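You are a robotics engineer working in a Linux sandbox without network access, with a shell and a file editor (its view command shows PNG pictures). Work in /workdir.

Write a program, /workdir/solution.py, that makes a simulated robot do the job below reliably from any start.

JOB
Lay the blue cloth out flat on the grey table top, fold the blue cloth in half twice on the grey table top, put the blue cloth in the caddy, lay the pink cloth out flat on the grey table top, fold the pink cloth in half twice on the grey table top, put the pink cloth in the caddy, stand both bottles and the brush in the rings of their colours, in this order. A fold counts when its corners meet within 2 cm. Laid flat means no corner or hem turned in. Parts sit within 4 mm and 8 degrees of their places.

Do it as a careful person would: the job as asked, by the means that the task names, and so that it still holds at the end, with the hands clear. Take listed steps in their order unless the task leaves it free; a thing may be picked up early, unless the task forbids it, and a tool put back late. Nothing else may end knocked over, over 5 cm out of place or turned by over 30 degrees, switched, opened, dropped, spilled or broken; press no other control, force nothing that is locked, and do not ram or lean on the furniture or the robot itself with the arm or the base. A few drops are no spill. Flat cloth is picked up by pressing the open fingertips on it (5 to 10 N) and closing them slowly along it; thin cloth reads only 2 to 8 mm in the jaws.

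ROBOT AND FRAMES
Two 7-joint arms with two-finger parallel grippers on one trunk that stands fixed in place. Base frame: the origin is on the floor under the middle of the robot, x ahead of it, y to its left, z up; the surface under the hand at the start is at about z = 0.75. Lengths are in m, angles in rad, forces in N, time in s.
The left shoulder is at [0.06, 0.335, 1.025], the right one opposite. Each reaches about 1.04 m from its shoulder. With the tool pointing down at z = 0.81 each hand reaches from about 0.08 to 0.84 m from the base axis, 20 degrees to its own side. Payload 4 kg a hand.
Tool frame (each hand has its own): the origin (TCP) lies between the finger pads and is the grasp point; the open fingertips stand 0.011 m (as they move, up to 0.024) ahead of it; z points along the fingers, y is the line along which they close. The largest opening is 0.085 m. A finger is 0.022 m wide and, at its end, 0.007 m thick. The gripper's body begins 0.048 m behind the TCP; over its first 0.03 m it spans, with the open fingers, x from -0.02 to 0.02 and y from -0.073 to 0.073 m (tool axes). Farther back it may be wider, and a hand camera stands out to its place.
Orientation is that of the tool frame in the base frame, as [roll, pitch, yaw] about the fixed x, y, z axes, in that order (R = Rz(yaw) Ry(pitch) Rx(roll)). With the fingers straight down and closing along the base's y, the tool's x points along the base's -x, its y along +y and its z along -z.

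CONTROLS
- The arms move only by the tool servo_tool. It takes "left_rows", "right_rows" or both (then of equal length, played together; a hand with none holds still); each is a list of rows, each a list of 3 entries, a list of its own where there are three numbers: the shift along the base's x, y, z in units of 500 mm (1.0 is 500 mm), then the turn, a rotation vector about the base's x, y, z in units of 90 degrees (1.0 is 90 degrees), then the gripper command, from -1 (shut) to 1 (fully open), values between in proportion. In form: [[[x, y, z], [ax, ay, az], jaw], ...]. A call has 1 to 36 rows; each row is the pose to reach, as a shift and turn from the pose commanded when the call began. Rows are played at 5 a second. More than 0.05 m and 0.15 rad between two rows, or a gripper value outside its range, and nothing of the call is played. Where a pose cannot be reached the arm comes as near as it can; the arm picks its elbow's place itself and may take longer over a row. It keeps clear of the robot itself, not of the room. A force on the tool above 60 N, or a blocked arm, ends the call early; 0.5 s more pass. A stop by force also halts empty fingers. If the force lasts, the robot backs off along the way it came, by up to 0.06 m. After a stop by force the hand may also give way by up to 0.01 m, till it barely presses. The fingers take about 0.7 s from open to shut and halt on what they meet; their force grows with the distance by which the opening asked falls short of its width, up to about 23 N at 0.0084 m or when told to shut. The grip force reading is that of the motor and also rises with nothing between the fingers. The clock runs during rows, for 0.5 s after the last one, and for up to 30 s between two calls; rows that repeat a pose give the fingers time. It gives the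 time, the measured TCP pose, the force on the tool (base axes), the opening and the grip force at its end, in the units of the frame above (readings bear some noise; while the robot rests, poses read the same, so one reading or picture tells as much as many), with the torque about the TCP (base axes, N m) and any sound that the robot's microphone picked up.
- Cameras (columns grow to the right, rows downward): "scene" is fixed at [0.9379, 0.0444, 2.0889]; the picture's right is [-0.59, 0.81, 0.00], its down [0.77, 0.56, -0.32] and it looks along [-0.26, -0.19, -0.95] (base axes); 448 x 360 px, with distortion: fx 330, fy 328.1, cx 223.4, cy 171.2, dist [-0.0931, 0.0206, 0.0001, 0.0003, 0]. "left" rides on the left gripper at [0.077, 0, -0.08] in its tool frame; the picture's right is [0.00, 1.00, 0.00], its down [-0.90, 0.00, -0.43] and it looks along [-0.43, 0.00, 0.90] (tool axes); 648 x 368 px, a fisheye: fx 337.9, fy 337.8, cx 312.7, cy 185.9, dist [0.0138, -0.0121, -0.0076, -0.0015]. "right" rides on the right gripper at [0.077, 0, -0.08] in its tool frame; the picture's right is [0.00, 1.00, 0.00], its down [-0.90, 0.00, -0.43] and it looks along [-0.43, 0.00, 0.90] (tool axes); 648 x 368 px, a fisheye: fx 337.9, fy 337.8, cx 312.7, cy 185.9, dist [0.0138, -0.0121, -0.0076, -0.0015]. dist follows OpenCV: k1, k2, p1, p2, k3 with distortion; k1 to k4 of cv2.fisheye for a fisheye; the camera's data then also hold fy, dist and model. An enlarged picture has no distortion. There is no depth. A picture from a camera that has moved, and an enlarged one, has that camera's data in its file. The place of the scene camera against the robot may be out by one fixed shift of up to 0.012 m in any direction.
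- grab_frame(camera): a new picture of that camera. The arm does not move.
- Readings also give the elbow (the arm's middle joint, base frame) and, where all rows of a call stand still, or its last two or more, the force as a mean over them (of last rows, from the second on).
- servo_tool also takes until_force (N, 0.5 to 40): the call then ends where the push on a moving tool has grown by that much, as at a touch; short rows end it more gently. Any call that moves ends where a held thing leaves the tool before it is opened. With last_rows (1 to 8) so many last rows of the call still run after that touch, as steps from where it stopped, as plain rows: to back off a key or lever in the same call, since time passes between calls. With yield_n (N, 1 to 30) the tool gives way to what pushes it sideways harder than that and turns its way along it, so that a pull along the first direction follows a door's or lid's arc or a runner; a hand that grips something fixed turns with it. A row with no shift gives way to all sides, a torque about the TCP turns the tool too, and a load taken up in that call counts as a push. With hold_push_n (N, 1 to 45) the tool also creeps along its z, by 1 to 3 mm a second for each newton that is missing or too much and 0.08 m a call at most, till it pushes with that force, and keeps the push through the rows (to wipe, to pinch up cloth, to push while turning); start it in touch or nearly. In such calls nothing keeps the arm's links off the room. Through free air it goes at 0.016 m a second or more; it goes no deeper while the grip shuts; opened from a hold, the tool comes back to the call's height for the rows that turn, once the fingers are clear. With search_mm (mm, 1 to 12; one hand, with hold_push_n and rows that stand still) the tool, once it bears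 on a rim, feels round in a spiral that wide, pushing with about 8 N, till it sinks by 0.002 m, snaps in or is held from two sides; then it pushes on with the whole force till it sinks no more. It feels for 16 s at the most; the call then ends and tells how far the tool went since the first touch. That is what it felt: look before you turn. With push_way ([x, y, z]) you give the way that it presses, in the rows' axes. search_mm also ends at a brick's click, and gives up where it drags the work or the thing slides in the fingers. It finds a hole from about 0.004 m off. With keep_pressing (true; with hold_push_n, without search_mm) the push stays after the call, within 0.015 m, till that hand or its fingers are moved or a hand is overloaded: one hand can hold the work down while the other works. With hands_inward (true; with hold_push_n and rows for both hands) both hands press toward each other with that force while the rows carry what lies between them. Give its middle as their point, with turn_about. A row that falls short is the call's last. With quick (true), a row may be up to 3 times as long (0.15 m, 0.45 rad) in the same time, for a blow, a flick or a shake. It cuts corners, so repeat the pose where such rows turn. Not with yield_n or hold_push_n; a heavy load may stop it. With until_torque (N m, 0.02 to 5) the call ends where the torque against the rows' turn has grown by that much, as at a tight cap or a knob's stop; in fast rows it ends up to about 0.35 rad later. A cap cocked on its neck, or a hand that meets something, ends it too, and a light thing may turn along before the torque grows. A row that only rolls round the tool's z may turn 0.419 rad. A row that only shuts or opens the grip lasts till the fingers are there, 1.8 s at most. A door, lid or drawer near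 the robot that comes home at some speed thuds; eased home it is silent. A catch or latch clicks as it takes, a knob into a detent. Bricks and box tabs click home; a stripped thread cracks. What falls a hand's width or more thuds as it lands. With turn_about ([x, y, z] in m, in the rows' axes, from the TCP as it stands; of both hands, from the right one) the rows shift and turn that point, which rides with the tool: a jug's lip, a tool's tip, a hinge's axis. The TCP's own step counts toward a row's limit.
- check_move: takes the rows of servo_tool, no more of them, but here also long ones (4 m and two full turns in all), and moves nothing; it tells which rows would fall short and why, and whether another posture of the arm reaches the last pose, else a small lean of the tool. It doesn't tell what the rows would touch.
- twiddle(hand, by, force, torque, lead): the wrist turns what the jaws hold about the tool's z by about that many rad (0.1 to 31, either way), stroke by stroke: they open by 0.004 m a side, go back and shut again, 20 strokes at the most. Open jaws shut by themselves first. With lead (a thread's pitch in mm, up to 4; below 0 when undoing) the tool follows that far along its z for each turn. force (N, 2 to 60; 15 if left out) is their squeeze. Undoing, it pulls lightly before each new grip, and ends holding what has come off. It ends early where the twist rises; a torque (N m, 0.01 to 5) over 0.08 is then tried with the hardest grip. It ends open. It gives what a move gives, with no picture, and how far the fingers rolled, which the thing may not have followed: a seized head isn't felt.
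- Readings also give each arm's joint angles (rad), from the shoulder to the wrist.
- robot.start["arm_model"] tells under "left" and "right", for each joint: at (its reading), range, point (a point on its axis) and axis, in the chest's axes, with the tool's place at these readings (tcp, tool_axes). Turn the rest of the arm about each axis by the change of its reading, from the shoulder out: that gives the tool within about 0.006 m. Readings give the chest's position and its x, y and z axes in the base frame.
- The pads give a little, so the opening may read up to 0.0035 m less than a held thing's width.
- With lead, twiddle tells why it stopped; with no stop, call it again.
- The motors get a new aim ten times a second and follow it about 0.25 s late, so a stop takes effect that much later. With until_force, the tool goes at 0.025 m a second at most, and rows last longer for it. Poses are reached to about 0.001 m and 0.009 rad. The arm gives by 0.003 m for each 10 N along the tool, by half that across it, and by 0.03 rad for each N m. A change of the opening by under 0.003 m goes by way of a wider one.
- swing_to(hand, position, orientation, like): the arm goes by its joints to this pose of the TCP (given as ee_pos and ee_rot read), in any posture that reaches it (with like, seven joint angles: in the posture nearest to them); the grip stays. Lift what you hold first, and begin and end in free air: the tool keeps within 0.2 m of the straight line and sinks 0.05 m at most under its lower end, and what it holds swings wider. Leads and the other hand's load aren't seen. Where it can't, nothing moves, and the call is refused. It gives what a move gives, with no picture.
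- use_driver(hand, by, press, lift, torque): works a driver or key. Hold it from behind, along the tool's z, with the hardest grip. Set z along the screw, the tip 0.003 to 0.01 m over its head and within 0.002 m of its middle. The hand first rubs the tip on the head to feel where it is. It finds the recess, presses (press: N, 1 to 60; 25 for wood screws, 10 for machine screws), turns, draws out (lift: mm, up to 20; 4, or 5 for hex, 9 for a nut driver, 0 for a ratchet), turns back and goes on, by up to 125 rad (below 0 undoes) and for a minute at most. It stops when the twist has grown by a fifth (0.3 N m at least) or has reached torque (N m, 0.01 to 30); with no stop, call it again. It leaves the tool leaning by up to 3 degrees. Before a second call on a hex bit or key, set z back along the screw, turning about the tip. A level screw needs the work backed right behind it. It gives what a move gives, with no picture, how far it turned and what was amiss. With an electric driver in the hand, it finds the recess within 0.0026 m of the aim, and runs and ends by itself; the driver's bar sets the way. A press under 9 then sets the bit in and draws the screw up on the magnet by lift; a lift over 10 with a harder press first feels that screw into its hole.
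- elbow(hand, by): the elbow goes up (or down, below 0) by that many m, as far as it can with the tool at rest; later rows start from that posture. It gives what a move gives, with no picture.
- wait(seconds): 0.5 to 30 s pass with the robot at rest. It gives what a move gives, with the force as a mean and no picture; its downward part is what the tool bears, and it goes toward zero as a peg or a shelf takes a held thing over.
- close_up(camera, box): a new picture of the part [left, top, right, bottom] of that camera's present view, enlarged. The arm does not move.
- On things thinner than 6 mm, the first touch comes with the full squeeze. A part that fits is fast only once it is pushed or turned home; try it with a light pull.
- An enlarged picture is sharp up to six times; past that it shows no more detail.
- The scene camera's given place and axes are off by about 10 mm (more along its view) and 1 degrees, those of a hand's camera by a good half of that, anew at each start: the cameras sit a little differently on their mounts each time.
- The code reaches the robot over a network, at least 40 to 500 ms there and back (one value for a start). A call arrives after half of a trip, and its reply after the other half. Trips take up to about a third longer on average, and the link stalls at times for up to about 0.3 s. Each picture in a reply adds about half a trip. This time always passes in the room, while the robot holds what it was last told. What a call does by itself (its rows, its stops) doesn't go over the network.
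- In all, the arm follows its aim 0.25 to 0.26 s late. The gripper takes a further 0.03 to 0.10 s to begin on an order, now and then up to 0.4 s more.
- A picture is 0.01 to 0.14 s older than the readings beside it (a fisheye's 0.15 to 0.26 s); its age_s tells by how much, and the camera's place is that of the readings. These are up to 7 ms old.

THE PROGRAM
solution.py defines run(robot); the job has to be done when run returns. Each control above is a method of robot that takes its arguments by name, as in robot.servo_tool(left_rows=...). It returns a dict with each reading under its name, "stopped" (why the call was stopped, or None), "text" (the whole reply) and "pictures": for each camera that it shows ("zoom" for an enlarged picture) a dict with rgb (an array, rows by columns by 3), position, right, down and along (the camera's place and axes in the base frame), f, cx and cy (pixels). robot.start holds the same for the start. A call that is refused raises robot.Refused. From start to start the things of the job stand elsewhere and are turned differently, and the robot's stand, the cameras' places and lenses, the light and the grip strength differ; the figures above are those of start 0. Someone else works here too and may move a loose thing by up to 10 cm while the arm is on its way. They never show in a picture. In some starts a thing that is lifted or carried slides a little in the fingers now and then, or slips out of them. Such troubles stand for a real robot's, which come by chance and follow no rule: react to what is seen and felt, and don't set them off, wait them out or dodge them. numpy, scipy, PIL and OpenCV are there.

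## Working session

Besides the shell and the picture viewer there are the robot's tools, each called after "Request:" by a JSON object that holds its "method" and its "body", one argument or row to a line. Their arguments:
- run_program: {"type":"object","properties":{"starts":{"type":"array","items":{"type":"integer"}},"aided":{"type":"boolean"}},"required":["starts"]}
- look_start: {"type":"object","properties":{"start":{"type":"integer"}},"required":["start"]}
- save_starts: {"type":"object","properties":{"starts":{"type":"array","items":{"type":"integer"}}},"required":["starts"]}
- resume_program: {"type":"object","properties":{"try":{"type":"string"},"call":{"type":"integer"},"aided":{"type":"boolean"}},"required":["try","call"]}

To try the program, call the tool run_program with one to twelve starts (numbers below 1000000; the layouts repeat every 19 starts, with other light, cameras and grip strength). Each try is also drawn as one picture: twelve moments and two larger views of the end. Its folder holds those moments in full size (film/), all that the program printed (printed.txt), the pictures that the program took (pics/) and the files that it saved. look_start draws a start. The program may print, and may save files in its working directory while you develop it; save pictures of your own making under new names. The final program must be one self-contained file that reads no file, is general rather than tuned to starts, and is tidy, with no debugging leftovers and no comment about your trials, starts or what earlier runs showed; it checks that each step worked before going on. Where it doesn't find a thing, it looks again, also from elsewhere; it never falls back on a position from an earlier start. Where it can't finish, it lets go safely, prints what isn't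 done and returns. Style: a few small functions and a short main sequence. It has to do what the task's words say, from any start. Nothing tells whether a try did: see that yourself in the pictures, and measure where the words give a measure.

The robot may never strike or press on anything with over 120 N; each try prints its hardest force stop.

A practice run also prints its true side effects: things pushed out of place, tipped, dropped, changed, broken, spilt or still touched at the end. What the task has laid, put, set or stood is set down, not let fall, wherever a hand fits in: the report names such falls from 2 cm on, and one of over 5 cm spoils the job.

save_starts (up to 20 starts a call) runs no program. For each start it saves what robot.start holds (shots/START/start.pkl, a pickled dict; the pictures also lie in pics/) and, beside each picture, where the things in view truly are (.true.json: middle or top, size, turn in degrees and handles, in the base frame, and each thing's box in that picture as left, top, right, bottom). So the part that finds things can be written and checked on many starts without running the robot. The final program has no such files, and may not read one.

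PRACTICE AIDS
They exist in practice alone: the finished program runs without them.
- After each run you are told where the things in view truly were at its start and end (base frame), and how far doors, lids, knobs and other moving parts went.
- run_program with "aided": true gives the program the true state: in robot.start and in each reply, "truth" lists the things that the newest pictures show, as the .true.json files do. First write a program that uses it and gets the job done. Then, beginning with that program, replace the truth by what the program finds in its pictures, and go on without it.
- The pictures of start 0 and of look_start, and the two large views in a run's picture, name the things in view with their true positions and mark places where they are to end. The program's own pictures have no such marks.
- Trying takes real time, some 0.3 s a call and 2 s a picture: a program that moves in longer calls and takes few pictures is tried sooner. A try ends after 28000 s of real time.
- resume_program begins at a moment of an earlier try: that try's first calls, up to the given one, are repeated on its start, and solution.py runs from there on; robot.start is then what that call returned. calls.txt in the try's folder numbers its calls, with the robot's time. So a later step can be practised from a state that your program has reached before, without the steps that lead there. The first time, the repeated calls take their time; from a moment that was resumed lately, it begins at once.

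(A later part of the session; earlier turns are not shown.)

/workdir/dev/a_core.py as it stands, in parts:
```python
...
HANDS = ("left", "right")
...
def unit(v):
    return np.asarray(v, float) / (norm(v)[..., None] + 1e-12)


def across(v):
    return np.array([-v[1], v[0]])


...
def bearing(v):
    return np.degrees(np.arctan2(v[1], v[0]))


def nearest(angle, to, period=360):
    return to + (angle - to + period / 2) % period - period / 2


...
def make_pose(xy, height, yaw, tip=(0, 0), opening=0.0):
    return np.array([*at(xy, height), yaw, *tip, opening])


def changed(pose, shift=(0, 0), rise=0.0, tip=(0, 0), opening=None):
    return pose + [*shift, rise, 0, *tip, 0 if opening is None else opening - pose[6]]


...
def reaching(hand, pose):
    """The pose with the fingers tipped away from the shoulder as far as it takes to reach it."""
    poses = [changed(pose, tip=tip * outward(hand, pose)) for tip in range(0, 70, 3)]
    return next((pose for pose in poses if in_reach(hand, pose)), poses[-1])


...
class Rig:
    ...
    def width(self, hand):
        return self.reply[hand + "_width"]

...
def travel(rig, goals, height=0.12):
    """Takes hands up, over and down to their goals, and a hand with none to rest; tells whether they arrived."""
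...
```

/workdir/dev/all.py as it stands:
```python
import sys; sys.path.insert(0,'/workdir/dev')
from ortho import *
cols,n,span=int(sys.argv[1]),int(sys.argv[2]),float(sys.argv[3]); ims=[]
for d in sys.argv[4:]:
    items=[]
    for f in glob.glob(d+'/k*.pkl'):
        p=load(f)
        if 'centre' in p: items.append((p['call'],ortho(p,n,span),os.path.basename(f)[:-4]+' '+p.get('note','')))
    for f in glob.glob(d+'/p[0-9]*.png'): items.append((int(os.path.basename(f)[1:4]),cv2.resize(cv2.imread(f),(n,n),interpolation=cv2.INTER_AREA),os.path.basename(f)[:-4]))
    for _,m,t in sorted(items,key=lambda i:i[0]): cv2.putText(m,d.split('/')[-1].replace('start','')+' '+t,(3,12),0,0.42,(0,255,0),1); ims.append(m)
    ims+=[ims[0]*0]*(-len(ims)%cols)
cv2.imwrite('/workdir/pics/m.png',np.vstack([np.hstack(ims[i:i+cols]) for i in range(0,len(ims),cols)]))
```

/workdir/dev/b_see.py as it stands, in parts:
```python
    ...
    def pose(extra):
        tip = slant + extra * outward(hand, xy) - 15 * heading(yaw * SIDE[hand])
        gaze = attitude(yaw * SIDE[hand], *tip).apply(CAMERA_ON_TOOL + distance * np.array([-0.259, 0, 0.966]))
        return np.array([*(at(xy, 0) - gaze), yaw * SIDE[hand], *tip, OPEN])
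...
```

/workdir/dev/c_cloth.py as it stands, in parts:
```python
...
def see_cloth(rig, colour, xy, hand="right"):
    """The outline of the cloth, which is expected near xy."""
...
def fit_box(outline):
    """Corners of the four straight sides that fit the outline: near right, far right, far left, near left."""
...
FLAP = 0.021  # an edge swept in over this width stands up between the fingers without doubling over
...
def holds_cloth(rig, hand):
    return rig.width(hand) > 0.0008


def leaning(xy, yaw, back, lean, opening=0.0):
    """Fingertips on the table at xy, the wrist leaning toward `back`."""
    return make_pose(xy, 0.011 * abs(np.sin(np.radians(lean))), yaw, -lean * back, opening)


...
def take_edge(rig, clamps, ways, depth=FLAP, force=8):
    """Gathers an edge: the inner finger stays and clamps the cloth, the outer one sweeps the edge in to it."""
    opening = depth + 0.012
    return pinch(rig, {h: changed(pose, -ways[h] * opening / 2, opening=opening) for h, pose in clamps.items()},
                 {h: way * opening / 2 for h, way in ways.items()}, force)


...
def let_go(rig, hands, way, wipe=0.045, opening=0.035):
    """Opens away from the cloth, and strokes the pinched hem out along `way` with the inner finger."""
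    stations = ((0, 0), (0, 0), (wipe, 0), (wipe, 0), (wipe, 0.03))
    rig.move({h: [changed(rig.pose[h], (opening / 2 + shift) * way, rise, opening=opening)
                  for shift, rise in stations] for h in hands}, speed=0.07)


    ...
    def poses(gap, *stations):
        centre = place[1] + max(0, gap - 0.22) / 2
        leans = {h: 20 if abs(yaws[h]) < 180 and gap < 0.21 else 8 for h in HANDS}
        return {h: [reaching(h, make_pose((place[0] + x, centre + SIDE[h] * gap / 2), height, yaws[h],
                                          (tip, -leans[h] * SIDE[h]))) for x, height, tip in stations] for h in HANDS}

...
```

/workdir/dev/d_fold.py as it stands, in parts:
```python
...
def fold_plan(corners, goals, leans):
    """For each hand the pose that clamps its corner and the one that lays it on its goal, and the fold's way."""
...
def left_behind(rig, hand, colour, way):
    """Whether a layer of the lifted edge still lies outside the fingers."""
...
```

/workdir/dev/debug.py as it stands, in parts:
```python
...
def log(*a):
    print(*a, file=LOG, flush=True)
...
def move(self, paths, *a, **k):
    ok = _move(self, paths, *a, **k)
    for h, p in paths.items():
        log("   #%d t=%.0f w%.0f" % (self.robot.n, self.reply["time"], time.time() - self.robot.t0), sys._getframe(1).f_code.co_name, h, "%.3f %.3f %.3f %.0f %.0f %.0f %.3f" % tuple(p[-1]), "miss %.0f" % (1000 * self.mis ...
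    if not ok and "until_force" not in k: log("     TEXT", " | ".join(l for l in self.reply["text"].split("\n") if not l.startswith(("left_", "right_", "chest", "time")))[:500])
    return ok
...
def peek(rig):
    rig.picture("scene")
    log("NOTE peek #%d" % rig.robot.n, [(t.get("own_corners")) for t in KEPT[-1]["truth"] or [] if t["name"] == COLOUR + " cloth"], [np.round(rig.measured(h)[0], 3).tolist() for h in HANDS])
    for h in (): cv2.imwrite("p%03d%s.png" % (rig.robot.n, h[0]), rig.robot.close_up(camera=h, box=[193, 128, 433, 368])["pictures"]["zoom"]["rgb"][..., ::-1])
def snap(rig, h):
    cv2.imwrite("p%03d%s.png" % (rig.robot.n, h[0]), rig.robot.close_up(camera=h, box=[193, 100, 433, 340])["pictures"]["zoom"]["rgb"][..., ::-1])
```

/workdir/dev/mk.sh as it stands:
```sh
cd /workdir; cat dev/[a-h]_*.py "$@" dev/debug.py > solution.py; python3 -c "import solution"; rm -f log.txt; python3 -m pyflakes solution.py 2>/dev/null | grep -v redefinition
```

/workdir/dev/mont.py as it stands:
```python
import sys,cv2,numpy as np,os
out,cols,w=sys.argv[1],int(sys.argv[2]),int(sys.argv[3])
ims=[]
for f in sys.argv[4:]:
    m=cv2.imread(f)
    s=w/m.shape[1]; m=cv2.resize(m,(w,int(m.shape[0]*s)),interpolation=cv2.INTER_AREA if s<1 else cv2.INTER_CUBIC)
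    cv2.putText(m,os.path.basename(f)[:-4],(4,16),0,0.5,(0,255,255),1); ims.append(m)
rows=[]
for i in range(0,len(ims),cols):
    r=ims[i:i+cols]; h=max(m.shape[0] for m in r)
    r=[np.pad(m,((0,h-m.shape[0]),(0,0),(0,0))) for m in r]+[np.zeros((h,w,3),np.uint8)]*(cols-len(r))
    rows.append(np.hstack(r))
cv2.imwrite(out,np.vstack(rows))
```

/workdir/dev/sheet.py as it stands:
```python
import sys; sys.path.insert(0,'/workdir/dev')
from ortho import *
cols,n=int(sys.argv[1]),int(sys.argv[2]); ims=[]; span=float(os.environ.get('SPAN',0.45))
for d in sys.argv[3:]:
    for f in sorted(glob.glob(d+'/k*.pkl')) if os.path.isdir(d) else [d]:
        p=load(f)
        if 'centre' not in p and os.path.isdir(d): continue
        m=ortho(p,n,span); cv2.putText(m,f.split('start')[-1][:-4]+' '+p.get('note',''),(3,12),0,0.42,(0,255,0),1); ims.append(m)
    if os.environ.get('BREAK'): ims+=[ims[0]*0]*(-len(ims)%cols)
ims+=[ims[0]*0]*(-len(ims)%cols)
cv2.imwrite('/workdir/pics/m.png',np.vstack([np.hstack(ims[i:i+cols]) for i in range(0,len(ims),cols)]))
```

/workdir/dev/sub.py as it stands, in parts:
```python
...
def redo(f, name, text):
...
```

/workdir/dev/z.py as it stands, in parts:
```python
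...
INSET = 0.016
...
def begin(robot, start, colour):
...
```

```bash
cd /workdir; grep -h "^SEEN" runs/019_start2/log.txt runs/019_start17/log.txt | cut -c1-260 | tail -32
```

```text
SEEN k024 #101 t=184 blue cover 0.25 [[129, 130, 136, 127], [7, 6, 2, 3], 6] [[0.651, 0.043, 0.756], [0.64, 0.038, 0.76], [0.596, 0.142, 0.766], [0.642, 0.04, 0.751]] 0.24 0.779
SEEN k026 #112 t=206 blue cover 0.28 [[127, 148, 153, 132], [1, 2, 15, 6], 11] [[0.624, -0.109, 0.759], [0.628, -0.126, 0.761], [0.594, -0.096, 0.755], [0.619, -0.116, 0.755]] 0.27 0.776
SEEN k028 #117 t=212 pink cover 0.24 [[82, 104, 250, 138], [9, 1, 27, 32], 44] [[0.642, 0.499, 0.751], [0.703, 0.581, 0.754], [0.512, 0.525, 0.769], [0.599, 0.567, 0.76]] 0.23 0.809
SEEN k029 #127 t=238 pink cover 0.33 [[127, 306, 221, 180], [13, 5, 118, 1], 28] [[0.586, 0.057, 0.752], [0.629, 0.181, 0.751], [0.52, 0.285, 0.751], [0.542, 0.188, 0.75]] 0.32 0.802
SEEN k030 #138 t=271 pink cover 0.62 [[128, 264, 354, 184], [0, 1, 57, 40], 60] [[0.42, 0.015, 0.757], [0.605, 0.198, 0.751], [0.404, 0.357, 0.753], [0.524, 0.175, 0.751]] 0.6 0.77
SEEN k031 #149 t=295 pink cover 0.35 [[136, 134, 134, 334], [34, 9, 1, 23], 29] [[0.506, 0.005, 0.755], [0.58, 0.121, 0.753], [0.512, 0.274, 0.753], [0.521, 0.16, 0.756]] 0.34 0.79
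SEEN k033 #163 t=328 pink cover 0.48 [[155, 113, 164, 326], [5, 4, 0, 0], 37] [[0.382, 0.042, 0.753], [0.554, 0.179, 0.75], [0.407, 0.363, 0.751], [0.514, 0.151, 0.751]] 0.48 0.772
SEEN k034 #174 t=357 pink cover 0.85 [[225, 254, 228, 254], [1, 6, 3, 1], 7] [[0.395, 0.014, 0.752], [0.399, 0.263, 0.752], [0.611, 0.277, 0.76], [0.598, 0.022, 0.751]] 0.82 0.764
SEEN k035 #185 t=384 pink cover 0.99 [[260, 265, 255, 257], [1, 9, 11, 3], 8] [[0.637, -0.012, 0.752], [0.64, 0.238, 0.751], [0.402, 0.266, 0.751], [0.39, 0.01, 0.763]] 0.94 0.763
SEEN k036 #196 t=408 pink cover 0.99 [[265, 266, 252, 257], [1, 8, 11, 4], 8] [[0.656, 0.001, 0.751], [0.643, 0.25, 0.751], [0.404, 0.267, 0.751], [0.399, 0.01, 0.76]] 0.94 0.76
SEEN k037 #207 t=434 pink cover 0.34 [[193, 347, 167, 77], [1, 93, 26, 4], 30] [[0.52, 0.139, 0.752], [0.59, 0.074, 0.764], [0.484, 0.107, 0.758], [0.534, 0.29, 0.762]] 0.33 0.791
SEEN k038 #218 t=466 pink cover 0.45 [[177, 157, 148, 390], [75, 1, 8, 16], 37] [[0.464, 0.07, 0.751], [0.396, 0.01, 0.768], [0.5, 0.118, 0.753], [0.409, 0.297, 0.758]] 0.43 0.779
SEEN k040 #232 t=499 pink cover 0.29 [[116, 91, 167, 287], [10, 1, 2, 72], 31] [[0.447, 0.202, 0.755], [0.512, 0.182, 0.765], [0.522, 0.322, 0.758], [0.56, 0.188, 0.752]] 0.28 0.788
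SEEN k002 #7 t=10 blue cover 0.31 [[189, 230, 260, 180], [65, 4, 112, 1], 35] [[0.467, 0.151, 0.751], [0.438, 0.047, 0.751], [0.422, 0.152, 0.788], [0.515, 0.243, 0.751]] 0.29 0.812
SEEN k003 #18 t=40 blue cover 0.39 [[177, 231, 190, 232], [67, 6, 88, 5], 36] [[0.591, -0.099, 0.751], [0.492, -0.029, 0.751], [0.565, 0.024, 0.751], [0.559, 0.026, 0.765]] 0.38 0.803
SEEN k012 #45 t=72 blue cover 0.40 [[181, 234, 192, 236], [70, 5, 92, 5], 37] [[0.591, -0.099, 0.751], [0.492, -0.029, 0.751], [0.565, 0.024, 0.751], [0.559, 0.026, 0.765]] 0.38 0.803
SEEN k013 #56 t=102 blue cover 0.59 [[261, 324, 161, 159], [2, 39, 66, 1], 45] [[0.38, -0.203, 0.767], [0.591, -0.055, 0.754], [0.481, 0.047, 0.754], [0.509, 0.012, 0.753]] 0.58 0.776
SEEN k015 #70 t=131 blue cover 0.41 [[207, 106, 148, 381], [103, 4, 2, 59], 71] [[0.608, -0.058, 0.751], [0.516, 0.077, 0.751], [0.529, 0.159, 0.751], [0.594, 0.117, 0.751]] 0.41 0.793
SEEN k016 #81 t=158 blue cover 0.44 [[185, 96, 141, 314], [1, 0, 3, 1], 41] [[0.392, -0.184, 0.763], [0.544, -0.02, 0.752], [0.408, 0.107, 0.752], [0.555, -0.034, 0.755]] 0.44 0.774
SEEN k017 #92 t=184 blue cover 0.80 [[264, 262, 197, 217], [7, 18, 8, 6], 27] [[0.6, -0.126, 0.774], [0.525, 0.107, 0.755], [0.39, 0.039, 0.76], [0.376, -0.185, 0.763]] 0.76 0.781
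SEEN k018 #103 t=208 blue cover 0.98 [[262, 259, 247, 262], [5, 4, 2, 5], 8] [[0.42, -0.199, 0.751], [0.397, 0.055, 0.751], [0.652, 0.085, 0.762], [0.676, -0.17, 0.751]] 0.95 0.764
SEEN k019 #114 t=232 blue cover 1.00 [[262, 263, 256, 259], [1, 2, 4, 1], 4] [[0.629, -0.234, 0.759], [0.663, 0.019, 0.757], [0.407, 0.069, 0.753], [0.374, -0.196, 0.762]] 0.97 0.762
SEEN k023 #126 t=252 blue cover 0.50 [[131, 258, 127, 265], [1, 3, 1, 9], 8] [[0.626, -0.234, 0.758], [0.666, 0.016, 0.754], [0.659, 0.028, 0.757], [0.626, -0.229, 0.757]] 0.5 0.766
SEEN k028 #141 t=278 blue cover 0.26 [[133, 137, 132, 124], [2, 3, 1, 2], 7] [[0.626, -0.235, 0.756], [0.581, -0.101, 0.77], [0.632, -0.228, 0.775], [0.627, -0.228, 0.755]] 0.26 0.775
SEEN k030 #152 t=299 blue cover 0.24 [[117, 133, 149, 117], [6, 13, 5, 5], 9] [[0.71, -0.309, 0.757], [0.582, -0.368, 0.772], [0.721, -0.317, 0.771], [0.72, -0.317, 0.758]] 0.23 0.793
SEEN k032 #157 t=304 pink cover 0.31 [[188, 166, 166, 133], [7, 66, 1, 11], 42] [[0.636, 0.296, 0.751], [0.669, 0.22, 0.751], [0.824, 0.213, 0.751], [0.774, 0.331, 0.754]] 0.3 0.794
SEEN k033 #167 t=329 pink cover 0.35 [[179, 87, 157, 323], [54, 0, 1, 36], 23] [[0.526, 0.082, 0.751], [0.562, 0.02, 0.751], [0.567, -0.093, 0.751], [0.638, -0.06, 0.751]] 0.33 0.792
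SEEN k034 #178 t=360 pink cover 0.57 [[224, 364, 269, 167], [1, 112, 25, 19], 35] [[0.4, 0.038, 0.754], [0.603, -0.06, 0.752], [0.455, -0.194, 0.751], [0.495, -0.075, 0.754]] 0.56 0.783
SEEN k035 #189 t=385 pink cover 0.97 [[251, 259, 256, 257], [1, 3, 7, 1], 6] [[0.656, 0.049, 0.754], [0.401, 0.051, 0.761], [0.396, -0.201, 0.767], [0.644, -0.203, 0.752]] 0.91 0.773
SEEN k039 #201 t=404 pink cover 0.50 [[124, 256, 133, 269], [5, 1, 6, 4], 8] [[0.672, 0.045, 0.752], [0.668, 0.047, 0.753], [0.644, -0.202, 0.763], [0.639, -0.204, 0.751]] 0.48 0.765
SEEN k044 #216 t=430 pink cover 0.24 [[115, 117, 142, 139], [5, 4, 7, 3], 12] [[0.563, -0.097, 0.762], [0.561, -0.138, 0.76], [0.635, -0.211, 0.763], [0.629, -0.21, 0.751]] 0.23 0.781
SEEN k047 #230 t=455 pink cover 0.28 [[102, 148, 163, 120], [4, 4, 17, 23], 30] [[0.542, -0.356, 0.762], [0.469, -0.257, 0.753], [0.57, -0.243, 0.751], [0.577, -0.256, 0.762]] 0.26 0.807
```

```bash
cd /workdir; python3 dev/mont.py pics/m.png 2 560 runs/025_start2/p007l.png runs/025_start2/p015r.png runs/024_start2/p0*.png
```

```text
(no output)
```

View /workdir/pics/m.png

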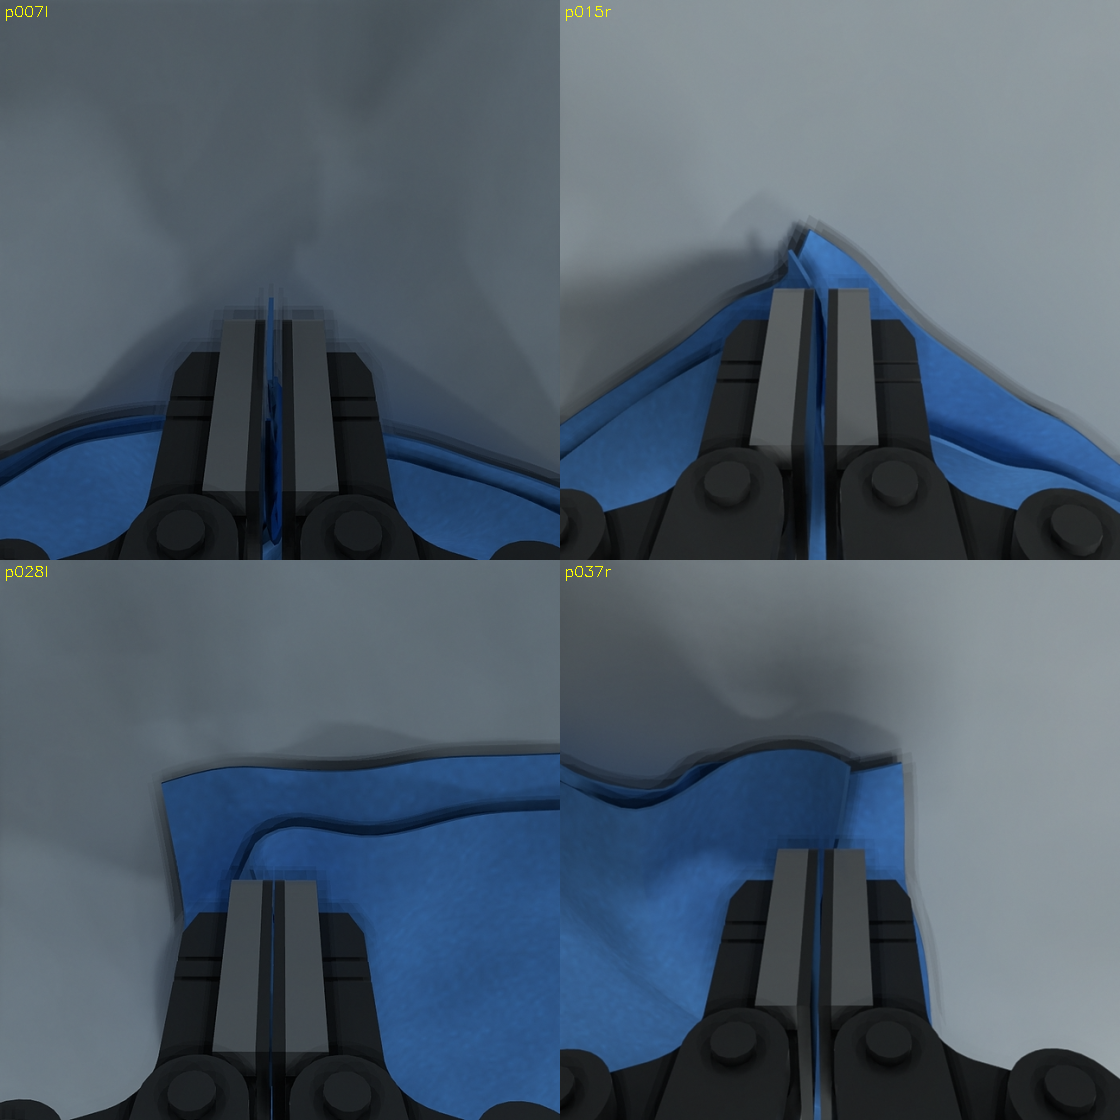

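```bash
cd /workdir; cp dev/c_cloth.py dev/old/c_cloth_025.py; cp dev/d_fold.py dev/old/d_fold_025.py
python3 - <<'E'
import sys; sys.path.insert(0,'dev')
from sub import *
redo('c_cloth.py','pinch','''
def drawn_back(opening):
    """How far open fingertips stand behind shut ones."""
    return 0.013 * (max(0, opening - 0.015) / 0.07) ** 2


def pinch(rig, poses, sweeps=None, force=8, steps=8):
    """Presses the open fingertips down and shuts them, each hand shifting by its sweep; gives the hands that hold."""
    if not travel(rig, {h: changed(pose, rise=0.03) for h, pose in poses.items()}):
        return []
    rig.move({h: [changed(pose, rise=0.002 - drawn_back(pose[6]))] for h, pose in poses.items()}, speed=0.05)

    def closing(hand, share):
        opening = poses[hand][6]
        rise = drawn_back(opening) - drawn_back((1 - share) * opening)
        return changed(rig.pose[hand], share * (sweeps or {}).get(hand, np.zeros(2)), rise, opening=(1 - share) * opening)
    rig.move({h: [closing(h, share) for share in (0, 0, *np.linspace(0, 1, steps), 1)] for h in poses}, hold_push_n=force)
    rig.move({h: [changed(rig.pose[h], rise=0.025)] for h in poses}, speed=0.1)
    return [hand for hand in poses if holds_cloth(rig, hand)]
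''')
E
cat > dev/x.py <<'E'
def fold2(rig, colour, box, d=0.024, roll=0, turn=-90):
    nr, fr, fl, nl = box
    way = unit(fr + nr - fl - nl); out = across(way)
    t0, t1 = unit(out - way), unit(out + way)
    yaw = nearest(bearing(-t0), 225)
    takeL = make_pose(fl - d * t0, 0, yaw, opening=0.08)
    layL = make_pose(fr - (d + 0.005) * t1, 0, yaw + turn, roll * t0)
    yawR = nearest(bearing(out), 0)
    clampR = leaning(nl + FLAP * way + INSET * out, yawR, -out, 24)
    layR = leaning(nr - FLAP * way + INSET * out, yawR, -out, 24)
    o = FLAP + 0.012
    pinch(rig, {"left": takeL, "right": changed(clampR, -way * o / 2, opening=o)}, {"right": way * o / 2}, 10)
    snap(rig, "left"); peek(rig)
    takes, lays = {"left": changed(takeL, opening=0), "right": clampR}, {"left": layL, "right": layR}
    arc = ((0.2, 0.055), (0.5, 0.075), (0.8, 0.045), (1, 0.012), (1, 0))
    path = {h: [reaching(h, changed(takes[h] + share * (lays[h] - takes[h]), rise=height + 0.011)) for share, height in arc] for h in HANDS}
    rig.move({h: p[:2] for h, p in path.items()}, speed=0.12); snap(rig, "left")
    rig.move({h: p[2:] for h, p in path.items()}, speed=0.12); snap(rig, "left"); peek(rig)
    p = rig.pose["left"]
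    rig.move({"left": [changed(p, opening=0.04), changed(p, opening=0.04), changed(p, 0.01 * t1, 0.04, opening=0.04)]}, speed=0.07); snap(rig, "left")
    let_go(rig, ["right"], way, FLAP + 0.012, 0.024)
def run(robot):
    rig, caddy, place, colour = begin(robot, 2, "blue")
    fold2(rig, colour, fit_box(see_cloth(rig, colour, place + [0.065, 0])))
    see_cloth(rig, colour, place + [0.065, -0.065])
E
sh dev/mk.sh dev/z.py dev/x.py
cat > dev/v.sh <<'E'
cd /workdir; d=$(ls -d runs/* | tail -1); python3 dev/brief.py; grep -h "NOTE peek\|^SEEN" $d/log.txt | cut -c1-250; python3 dev/all.py ${1:-3} ${2:-400} ${3:-0.32} $d
E
```

```text
(no output)
```

Request:
{"method": "resume_program", "body": {
  "try": "019_start2",
  "call": 89,
  "aided": true
}}

```text
start 2: the program ran to its end; ended at 192 s after 20 calls; force stops 0; side effects: none; picture: runs/026_start2/film.png
truly, at the start (base frame, m): blue cloth middle [0.361, 0.48, 0.768], its own corners [[0.378, 0.494, 0.751], [0.392, 0.423, 0.761], [0.373, 0.483, 0.801], [0.404, 0.559, 0.751]], 27% lying open; grey table top top [0.65, 0.1, 0.75], turned 90.0 degrees; caddy top [0.472, -0.165, 0.754], turned -90.0 degrees; pink cloth middle [0.599, 0.326, 0.767], its own corners [[0.555, 0.405, 0.751], [0.559, 0.308, 0.751], [0.698, 0.228, 0.751], [0.672, 0.368, 0.757]], 28% lying open; spray bottle middle [0.287, -0.34, 0.81], turned -95.0 degrees; polish bottle middle [0.52, -0.365, 0.795], turned 34.0 degrees; dusting brush middle [0.481, -0.429, 0.798], turned 127.0 degrees; panel caddy middle [0.472, -0.188, 0.77], turned -90.0 degrees
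truly, at the end (base frame, m): blue cloth middle [0.585, 0.083, 0.757], its own corners [[0.653, 0.037, 0.757], [0.612, 0.085, 0.771], [0.636, 0.083, 0.773], [0.644, 0.038, 0.751]], 22% lying open; grey table top top [0.65, 0.1, 0.75], turned 90.0 degrees; caddy top [0.472, -0.165, 0.754], turned -90.0 degrees; pink cloth middle [0.614, 0.537, 0.766], its own corners [[0.642, 0.499, 0.751], [0.703, 0.581, 0.754], [0.512, 0.525, 0.769], [0.599, 0.567, 0.76]], 23% lying open; spray bottle middle [0.287, -0.34, 0.81], turned -95.0 degrees; polish bottle middle [0.52, -0.365, 0.795], turned 34.0 degrees; dusting brush middle [0.481, -0.429, 0.798], turned 127.0 degrees; panel caddy middle [0.472, -0.188, 0.77], turned -90.0 degrees
```

```bash
sh /workdir/dev/v.sh
```

```text
026_start2 
  blue t=167 #3:51{F1 14,12} w2.9,1.6 3#20:23{F2 65/63}
SEEN k000 #3 t=167 blue cover 0.51 [[128, 261, 133, 265], [2, 3, 1, 2], 5] [[0.658, 0.04, 0.757], [0.624, 0.299, 0.752], [0.638, 0.299, 0.751], [0.648, 0.036, 0.752]] 0.51 0.764
NOTE peek #9 [[[0.655, 0.055, 0.757], [0.621, 0.282, 0.773], [0.627, 0.288, 0.775], [0.646, 0.05, 0.751]]] [[0.62, 0.28, 0.768], [0.524, 0.272, 0.77]]
NOTE peek #14 [[[0.653, 0.041, 0.757], [0.632, 0.055, 0.767], [0.635, 0.05, 0.768], [0.645, 0.042, 0.751]]] [[0.63, 0.056, 0.761], [0.539, 0.049, 0.766]]
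SEEN k003 #20 t=192 blue cover 0.23 [[120, 101, 141, 141], [8, 6, 6, 4], 15] [[0.653, 0.037, 0.757], [0.612, 0.085, 0.771], [0.636, 0.083, 0.773], [0.644, 0.038, 0.751]] 0.22 0.784
```

View /workdir/pics/m.png

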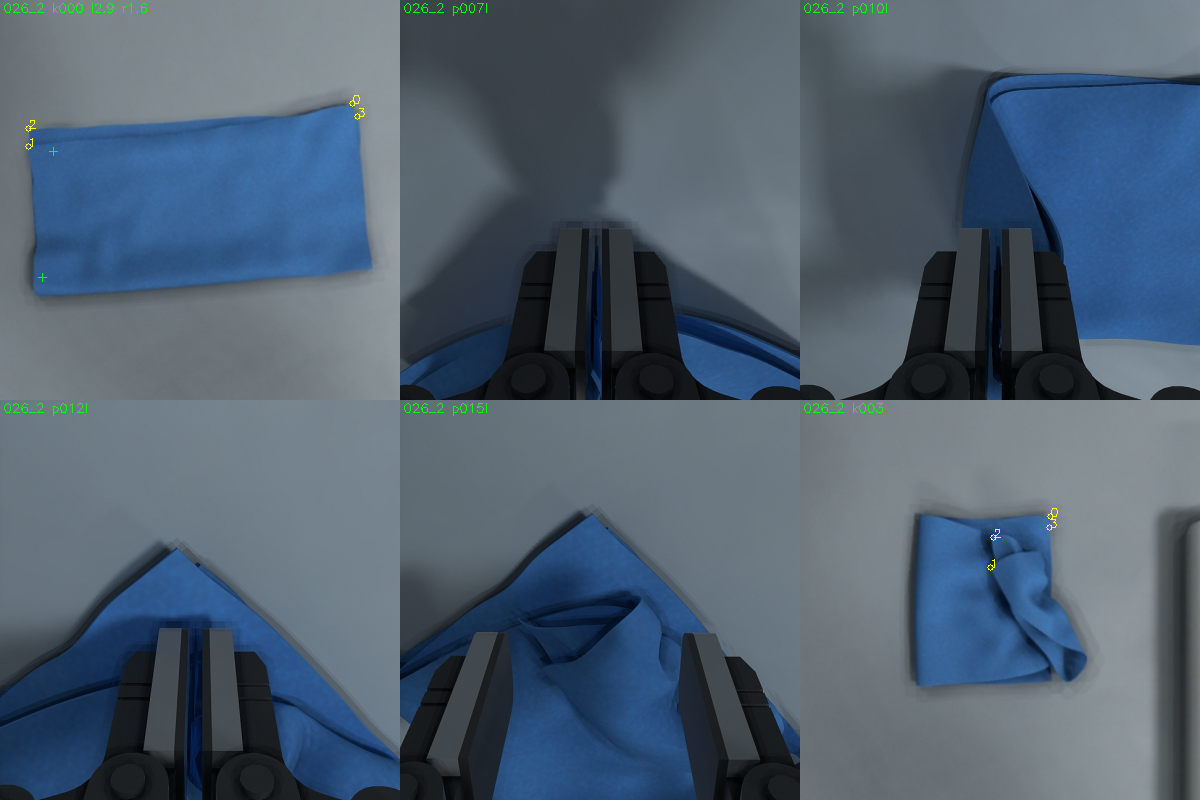

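```bash
cd /workdir; cat > dev/x.py <<'E'
def solo(rig, hand, clamp, way, depth=FLAP, force=10):
    o = depth + 0.012
    p = changed(clamp, -way * o / 2, opening=o)
    rig.move({hand: [changed(p, rise=0.03), changed(p, rise=0.002 - drawn_back(o))]}, speed=0.07)
    rig.move({hand: [changed(rig.pose[hand], s * way * o / 2, drawn_back(o) - drawn_back((1 - s) * o), opening=(1 - s) * o) for s in (0, 0, *np.linspace(0, 1, 8), 1)]}, hold_push_n=force)
    rig.move({hand: [changed(clamp, 0.004 * way, 0.018)]}, speed=0.1)
    log("WIDTHS", [rig.width(hand)]); left_behind(rig, hand, COLOUR, way); snap(rig, hand); peek(rig)
def run(robot):
    rig, caddy, place, colour = begin(robot, 2, "blue")
    nr, fr, fl, nl = fit_box(see_cloth(rig, colour, place + [0.065, 0]))
    way = unit(fr + nr - fl - nl); out = across(way)
    clampR = leaning(nl + FLAP * way + 0.04 * out, nearest(bearing(out), 0), -out, 28)
    clampL = leaning(fl + FLAP * way - 0.022 * out, nearest(bearing(-out), 180), out, 4)
    travel(rig, {"left": changed(clampL, -0.016 * way, 0.05, opening=0.033), "right": changed(clampR, -0.016 * way, 0.03, opening=0.033)})
    solo(rig, "right", clampR, way)
    rig.move({"right": [changed(clampR, 0.01 * way + 0.008 * out, 0.04)]}, speed=0.07); snap(rig, "left"); peek(rig)
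    solo(rig, "left", clampL, way)
    rig.move({"left": [changed(clampL, rise=0.005)], "right": [changed(clampR, rise=0.005)]}, speed=0.05); let_go(rig, HANDS, -way, 0.03, 0.024)
    nr, fr, fl, nl = fit_box(see_cloth(rig, colour, place + [0.065, 0]))
    way = -way
    c = leaning(fr + FLAP * way - 0.02 * out, nearest(bearing(-out), -180), out, -4)
    travel(rig, {"right": changed(c, rise=0.04)})
    solo(rig, "right", changed(c, 0.014 * way), way, FLAP + 0.014)
    rig.move({"right": [changed(c, 0.014 * way, rise=0.006)]}, speed=0.05); let_go(rig, ["right"], -way, 0.035, 0.035)
    nr, fr, fl, nl = fit_box(see_cloth(rig, colour, place + [0.065, 0]))
    c = leaning(fr + FLAP * way - 0.02 * out, nearest(bearing(-out), -180), out, -4)
    travel(rig, {"right": changed(c, rise=0.04)})
    solo(rig, "right", c, way)
E
sh dev/mk.sh dev/z.py dev/x.py
```

```text
(no output)
```

Request:
{"method": "resume_program", "body": {
  "try": "019_start2",
  "call": 89,
  "aided": true
}}

```text
start 2: the program ran to its end; ended at 222 s after 43 calls; force stops 0; side effects: blue cloth is still touched; picture: runs/027_start2/film.png
truly, at the start (base frame, m): blue cloth middle [0.361, 0.48, 0.768], its own corners [[0.378, 0.494, 0.751], [0.392, 0.423, 0.761], [0.373, 0.483, 0.801], [0.404, 0.559, 0.751]], 27% lying open; grey table top top [0.65, 0.1, 0.75], turned 90.0 degrees; caddy top [0.472, -0.165, 0.754], turned -90.0 degrees; pink cloth middle [0.599, 0.326, 0.767], its own corners [[0.555, 0.405, 0.751], [0.559, 0.308, 0.751], [0.698, 0.228, 0.751], [0.672, 0.368, 0.757]], 28% lying open; spray bottle middle [0.287, -0.34, 0.81], turned -95.0 degrees; polish bottle middle [0.52, -0.365, 0.795], turned 34.0 degrees; dusting brush middle [0.481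, -0.429, 0.798], turned 127.0 degrees; panel caddy middle [0.472, -0.188, 0.77], turned -90.0 degrees
truly, at the end (base frame, m): blue cloth middle [0.591, 0.141, 0.753], its own corners [[0.651, 0.046, 0.765], [0.634, 0.27, 0.755], [0.643, 0.267, 0.762], [0.642, 0.045, 0.763]], 47% lying open; grey table top top [0.65, 0.1, 0.75], turned 90.0 degrees; caddy top [0.472, -0.165, 0.754], turned -90.0 degrees; pink cloth middle [0.614, 0.537, 0.766], its own corners [[0.642, 0.499, 0.751], [0.703, 0.581, 0.754], [0.512, 0.525, 0.769], [0.599, 0.567, 0.76]], 23% lying open; spray bottle middle [0.287, -0.34, 0.81], turned -95.0 degrees; polish bottle middle [0.52, -0.365, 0.795], turned 34.0 degrees; dusting brush middle [0.481, -0.429, 0.798], turned 127.0 degrees; panel caddy middle [0.472, -0.188, 0.77], turned -90.0 degrees
```

```bash
sh /workdir/dev/v.sh 4 330
```

```text
027_start2 
  blue t=167 #3:51{F1 14,12} w1.3 (behind right 1074) w0.1 (behind left 647) 6#24:50{F1 23,11} w2.7 (behind right 0) 9#36:50{F1 12,11} w3.5 (behind right 88)
SEEN k000 #3 t=167 blue cover 0.51 [[128, 261, 133, 265], [2, 3, 1, 2], 5] [[0.658, 0.04, 0.757], [0.624, 0.299, 0.752], [0.638, 0.299, 0.751], [0.648, 0.036, 0.752]] 0.51 0.764
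NOTE peek #10 [[[0.656, 0.039, 0.758], [0.614, 0.298, 0.753], [0.633, 0.299, 0.751], [0.647, 0.036, 0.752]]] [[0.614, 0.292, 0.801], [0.545, 0.265, 0.762]]
NOTE peek #13 [[[0.656, 0.04, 0.758], [0.605, 0.298, 0.752], [0.637, 0.3, 0.751], [0.647, 0.036, 0.752]]] [[0.614, 0.292, 0.801], [0.553, 0.263, 0.797]]
NOTE peek #19 [[[0.656, 0.04, 0.757], [0.605, 0.293, 0.758], [0.634, 0.271, 0.759], [0.647, 0.036, 0.752]]] [[0.616, 0.271, 0.761], [0.553, 0.263, 0.796]]
SEEN k006 #24 t=195 blue cover 0.50 [[128, 261, 134, 263], [2, 2, 8, 4], 6] [[0.656, 0.04, 0.757], [0.613, 0.299, 0.753], [0.632, 0.29, 0.763], [0.647, 0.036, 0.752]] 0.5 0.765
NOTE peek #31 [[[0.641, 0.074, 0.777], [0.615, 0.298, 0.754], [0.633, 0.29, 0.763], [0.637, 0.075, 0.764]]] [[0.52, 0.366, 1.009], [0.629, 0.075, 0.76]]
SEEN k009 #36 t=212 blue cover 0.50 [[129, 256, 132, 265], [4, 2, 8, 2], 5] [[0.653, 0.019, 0.763], [0.633, 0.273, 0.755], [0.642, 0.27, 0.762], [0.648, 0.023, 0.754]] 0.5 0.765
NOTE peek #43 [[[0.651, 0.046, 0.765], [0.634, 0.27, 0.755], [0.643, 0.267, 0.762], [0.642, 0.045, 0.763]]] [[0.521, 0.366, 1.009], [0.63, 0.045, 0.761]]
```

View /workdir/pics/m.png

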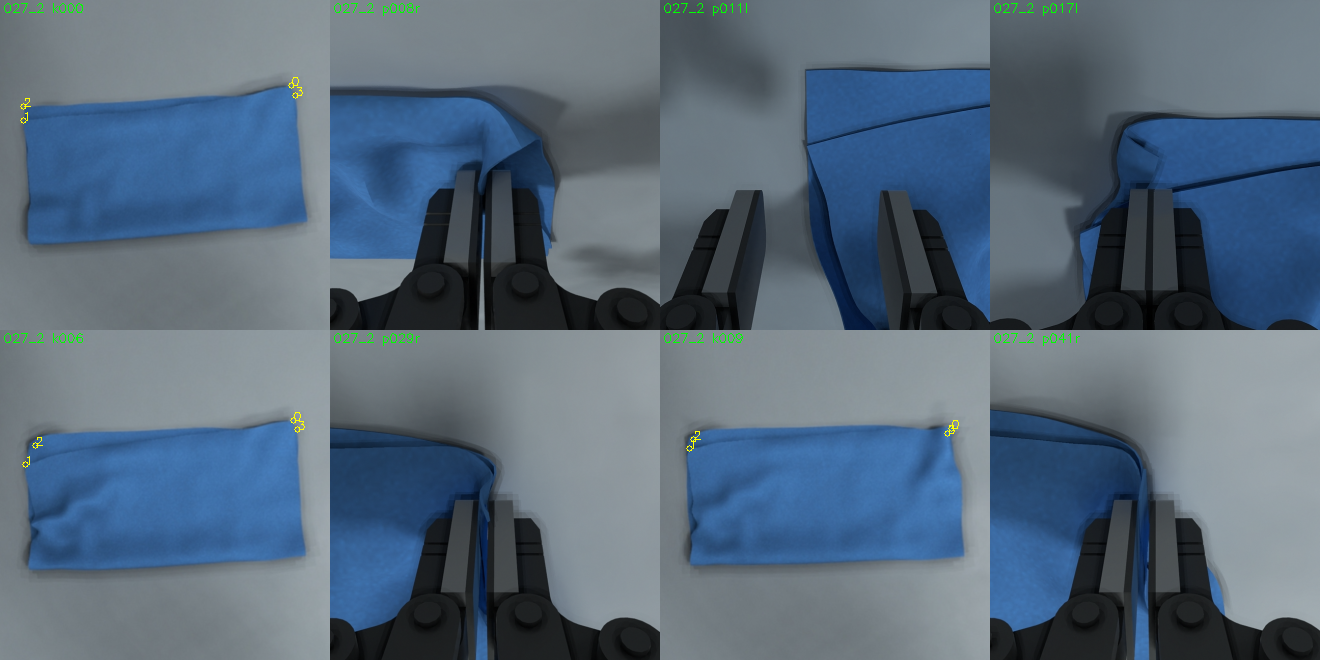

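```bash
cd /workdir; cat > dev/y.py <<'E'
def crease(rig, clamps, way, depth=0.035):
    o = depth + 0.012
    poses = {h: changed(c, (depth - FLAP - o / 2) * way, opening=o) for h, c in clamps.items()}
    rig.move({h: [changed(p, rise=0.02), changed(p, rise=0.002 - drawn_back(o))] for h, p in poses.items()}, speed=0.07)
    rig.move({h: [changed(rig.pose[h], s * way * o / 2, drawn_back(o) - drawn_back((1 - s) * o), opening=(1 - s) * o) for s in (0, 0, *np.linspace(0, 1, 8), 1, *np.linspace(1, 0, 6))] for h in poses}, hold_push_n=10)
    rig.move({h: [changed(p, rise=0.03)] for h, p in poses.items()}, speed=0.1)
def fold2(rig, colour, box, ends, pre=True, depth=FLAP):
    takes, lays, way = min([fold_plan(box[ends][::order], box[3-np.array(ends)][::order], (0,20)[::order]) for order in (1,-1)], key=plan_stretch)
    far = max(HANDS, key=lambda h: takes[h][0])
    if pre:
        travel(rig, {h: changed(p, rise=0.03, opening=0.04) for h, p in takes.items()})
        crease(rig, {far: takes[far]}, way); snap(rig, far); peek(rig)
    take_edge(rig, {h: changed(p, (depth - FLAP) * way * (h == far)) for h, p in takes.items()}, dict.fromkeys(HANDS, way), depth, force=10)
    peek(rig); left_behind(rig, far, colour, way); snap(rig, far)
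    arc = ((0.2, 0.055), (0.5, 0.075), (0.8, 0.045), (1, 0.012), (1, 0))
    rig.move({h: [changed(takes[h], share * (lays[h] - takes[h])[:2], height + 0.011) for share, height in arc] for h in HANDS}, speed=0.12)
    snap(rig, far)
    let_go(rig, HANDS, way, FLAP + 0.012, 0.024)
    return see_cloth(rig, colour, box.mean(axis=0) + 0.065 * way)
E
cat > dev/x.py <<'E'
def run(robot):
    rig, caddy, place, colour = begin(robot, 2, "blue") if robot.start["time"] < 300 else begin(robot, 17, "pink")
    fold2(rig, colour, fit_box(see_cloth(rig, colour, place + [0.065, 0])), [2, 3])
E
sh dev/mk.sh dev/z.py dev/y.py dev/x.py
cat > dev/v.sh <<'E'
cd /workdir; ds=$(ls -d runs/* | tail -${4:-1}); for d in $ds; do python3 dev/brief.py $(basename $d); grep -h "NOTE peek\|^SEEN" $d/log.txt | sed 's/0\.\([0-9]\)/.\1/g; s/, / /g' | cut -c1-200; done; python3 dev/all.py ${1:-3} ${2:-400} ${3:-0.32} $ds
E
```

```text
(no output)
```

Request:
{"method": "resume_program", "body": {
  "try": "019_start2",
  "call": 89,
  "aided": true
}}

```text
start 2: the program ran to its end; ended at 196 s after 22 calls; force stops 0; side effects: none; picture: runs/028_start2/film.png
truly, at the start (base frame, m): blue cloth middle [0.361, 0.48, 0.768], its own corners [[0.378, 0.494, 0.751], [0.392, 0.423, 0.761], [0.373, 0.483, 0.801], [0.404, 0.559, 0.751]], 27% lying open; grey table top top [0.65, 0.1, 0.75], turned 90.0 degrees; caddy top [0.472, -0.165, 0.754], turned -90.0 degrees; pink cloth middle [0.599, 0.326, 0.767], its own corners [[0.555, 0.405, 0.751], [0.559, 0.308, 0.751], [0.698, 0.228, 0.751], [0.672, 0.368, 0.757]], 28% lying open; spray bottle middle [0.287, -0.34, 0.81], turned -95.0 degrees; polish bottle middle [0.52, -0.365, 0.795], turned 34.0 degrees; dusting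 brush middle [0.481, -0.429, 0.798], turned 127.0 degrees; panel caddy middle [0.472, -0.188, 0.77], turned -90.0 degrees
truly, at the end (base frame, m): blue cloth middle [0.573, 0.125, 0.752], its own corners [[0.657, 0.006, 0.757], [0.604, 0.261, 0.752], [0.618, 0.263, 0.751], [0.651, 0.005, 0.751]], 51% lying open; grey table top top [0.65, 0.1, 0.75], turned 90.0 degrees; caddy top [0.472, -0.165, 0.754], turned -90.0 degrees; pink cloth middle [0.614, 0.537, 0.766], its own corners [[0.642, 0.499, 0.751], [0.703, 0.581, 0.754], [0.512, 0.525, 0.769], [0.599, 0.567, 0.76]], 23% lying open; spray bottle middle [0.287, -0.34, 0.81], turned -95.0 degrees; polish bottle middle [0.52, -0.365, 0.795], turned 34.0 degrees; dusting brush middle [0.481, -0.429, 0.798], turned 127.0 degrees; panel caddy middle [0.472, -0.188, 0.77], turned -90.0 degrees
```

Request:
{"method": "resume_program", "body": {
  "try": "019_start17",
  "call": 201,
  "aided": true
}}

```text
start 17: the program ran to its end; ended at 438 s after 22 calls; force stops 0; side effects: none; picture: runs/029_start17/film.png
truly, at the start (base frame, m): blue cloth middle [0.462, 0.152, 0.769], its own corners [[0.467, 0.151, 0.751], [0.438, 0.047, 0.751], [0.422, 0.152, 0.788], [0.515, 0.243, 0.751]], 29% lying open; grey table top top [0.75, -0.1, 0.75], turned 90.0 degrees; caddy top [0.572, -0.365, 0.754], turned -90.0 degrees; pink cloth middle [0.707, 0.271, 0.764], its own corners [[0.636, 0.296, 0.751], [0.669, 0.22, 0.751], [0.824, 0.213, 0.751], [0.774, 0.331, 0.754]], 30% lying open; spray bottle middle [0.643, -0.622, 0.81], turned -48.0 degrees; polish bottle middle [0.554, -0.549, 0.795], turned 94.0 degrees; dusting brush middle [0.434, -0.61, 0.798], turned -9.0 degrees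; panel caddy middle [0.572, -0.388, 0.77], turned -90.0 degrees
truly, at the end (base frame, m): blue cloth middle [0.645, -0.367, 0.763], its own corners [[0.71, -0.309, 0.757], [0.582, -0.368, 0.772], [0.721, -0.317, 0.771], [0.72, -0.317, 0.758]], 23% lying open; grey table top top [0.75, -0.1, 0.75], turned 90.0 degrees; caddy top [0.571, -0.376, 0.754], turned -91.0 degrees; pink cloth middle [0.586, -0.138, 0.755], its own corners [[0.63, -0.154, 0.754], [0.628, -0.198, 0.762], [0.646, -0.202, 0.762], [0.639, -0.204, 0.751]], 26% lying open; spray bottle middle [0.643, -0.622, 0.81], turned -48.0 degrees; polish bottle middle [0.554, -0.549, 0.795], turned 94.0 degrees; dusting brush middle [0.434, -0.61, 0.798], turned -9.0 degrees; panel caddy middle [0.57, -0.4, 0.77], turned -91.0 degrees
```

```bash
sh /workdir/dev/v.sh 5 290 0.32 2
```

```text
028_start2 
  blue t=167 #3:51{F1 14,12} w0.0,0.5 (behind left 1284) 4#22:51{F1 14,9}
SEEN k000 #3 t=167 blue cover .51 [[128 261 133 265] [2 3 1 2] 5] [[.658 .04 .757] [.624 .299 .752] [.638 .299 .751] [.648 .036 .752]] .51 .764
NOTE peek #9 [[[.657 .04 .757] [.625 .288 .753] [.638 .289 .753] [.648 .037 .752]]] [[.621 .286 .773] [.519 .272 .783]]
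NOTE peek #14 [[[.654 .041 .757] [.626 .295 .752] [.64 .296 .751] [.645 .037 .751]]] [[.621 .275 .77] [.523 .272 .77]]
SEEN k004 #22 t=196 blue cover .51 [[130 259 132 268] [1 0 2 6] 4] [[.657 .006 .757] [.604 .261 .752] [.618 .263 .751] [.651 .005 .751]] .51 .761
029_start17 
  pink t=407 #3:50{F1 5,13} w2.1,1.8 (behind right 1037) 4#22:26{F2 51/51}
SEEN k000 #3 t=407 pink cover .50 [[124 257 133 269] [5 1 6 4] 9] [[.672 .045 .752] [.668 .047 .753] [.644 -.202 .763] [.639 -.204 .751]] .48 .765
NOTE peek #9 [[[.672 .048 .752] [.665 .033 .754] [.644 -.202 .763] [.639 -.204 .751]]] [[.555 .045 .783] [.654 .043 .772]]
NOTE peek #14 [[[.669 .055 .752] [.659 .031 .769] [.643 -.201 .763] [.637 -.203 .751]]] [[.56 .046 .772] [.657 .031 .769]]
SEEN k004 #22 t=438 pink cover .26 [[131 131 134 133] [2 3 2 3] 5] [[.63 -.154 .754] [.628 -.198 .762] [.646 -.202 .762] [.639 -.204 .751]] .26 .774
```

View /workdir/pics/m.png

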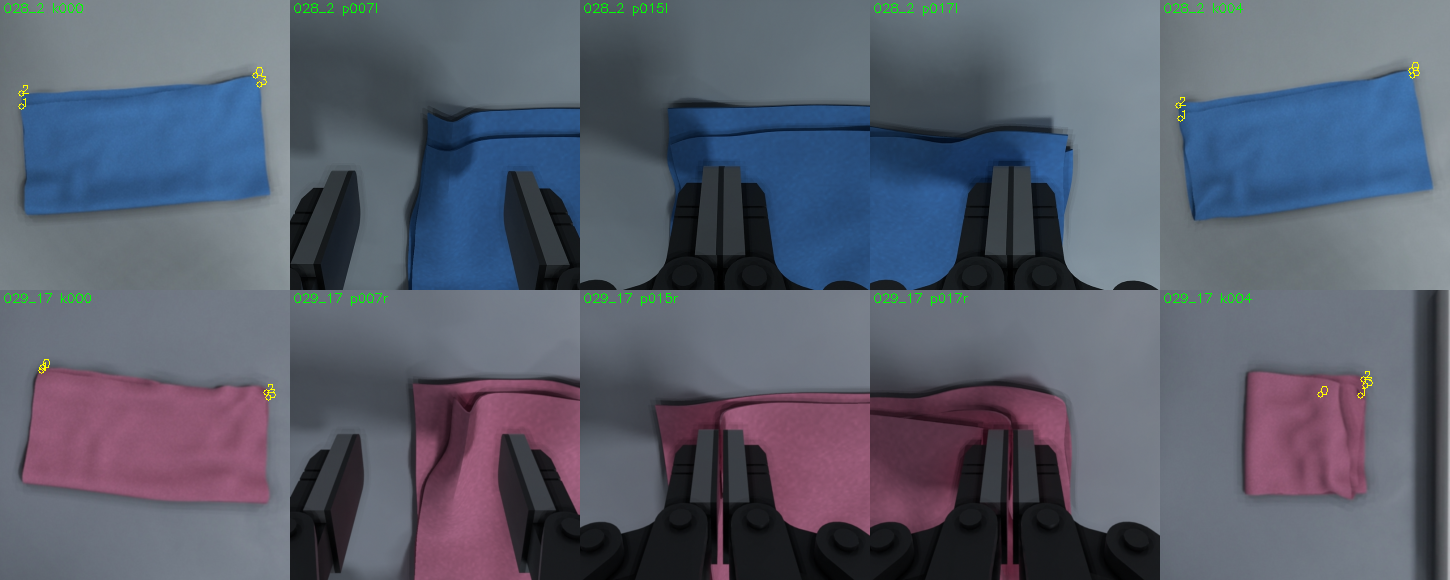

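```bash
cd /workdir; SPAN=0.2 python3 dev/sheet.py 1 640 runs/029_start17/k004.pkl
```

```text
(no output)
```

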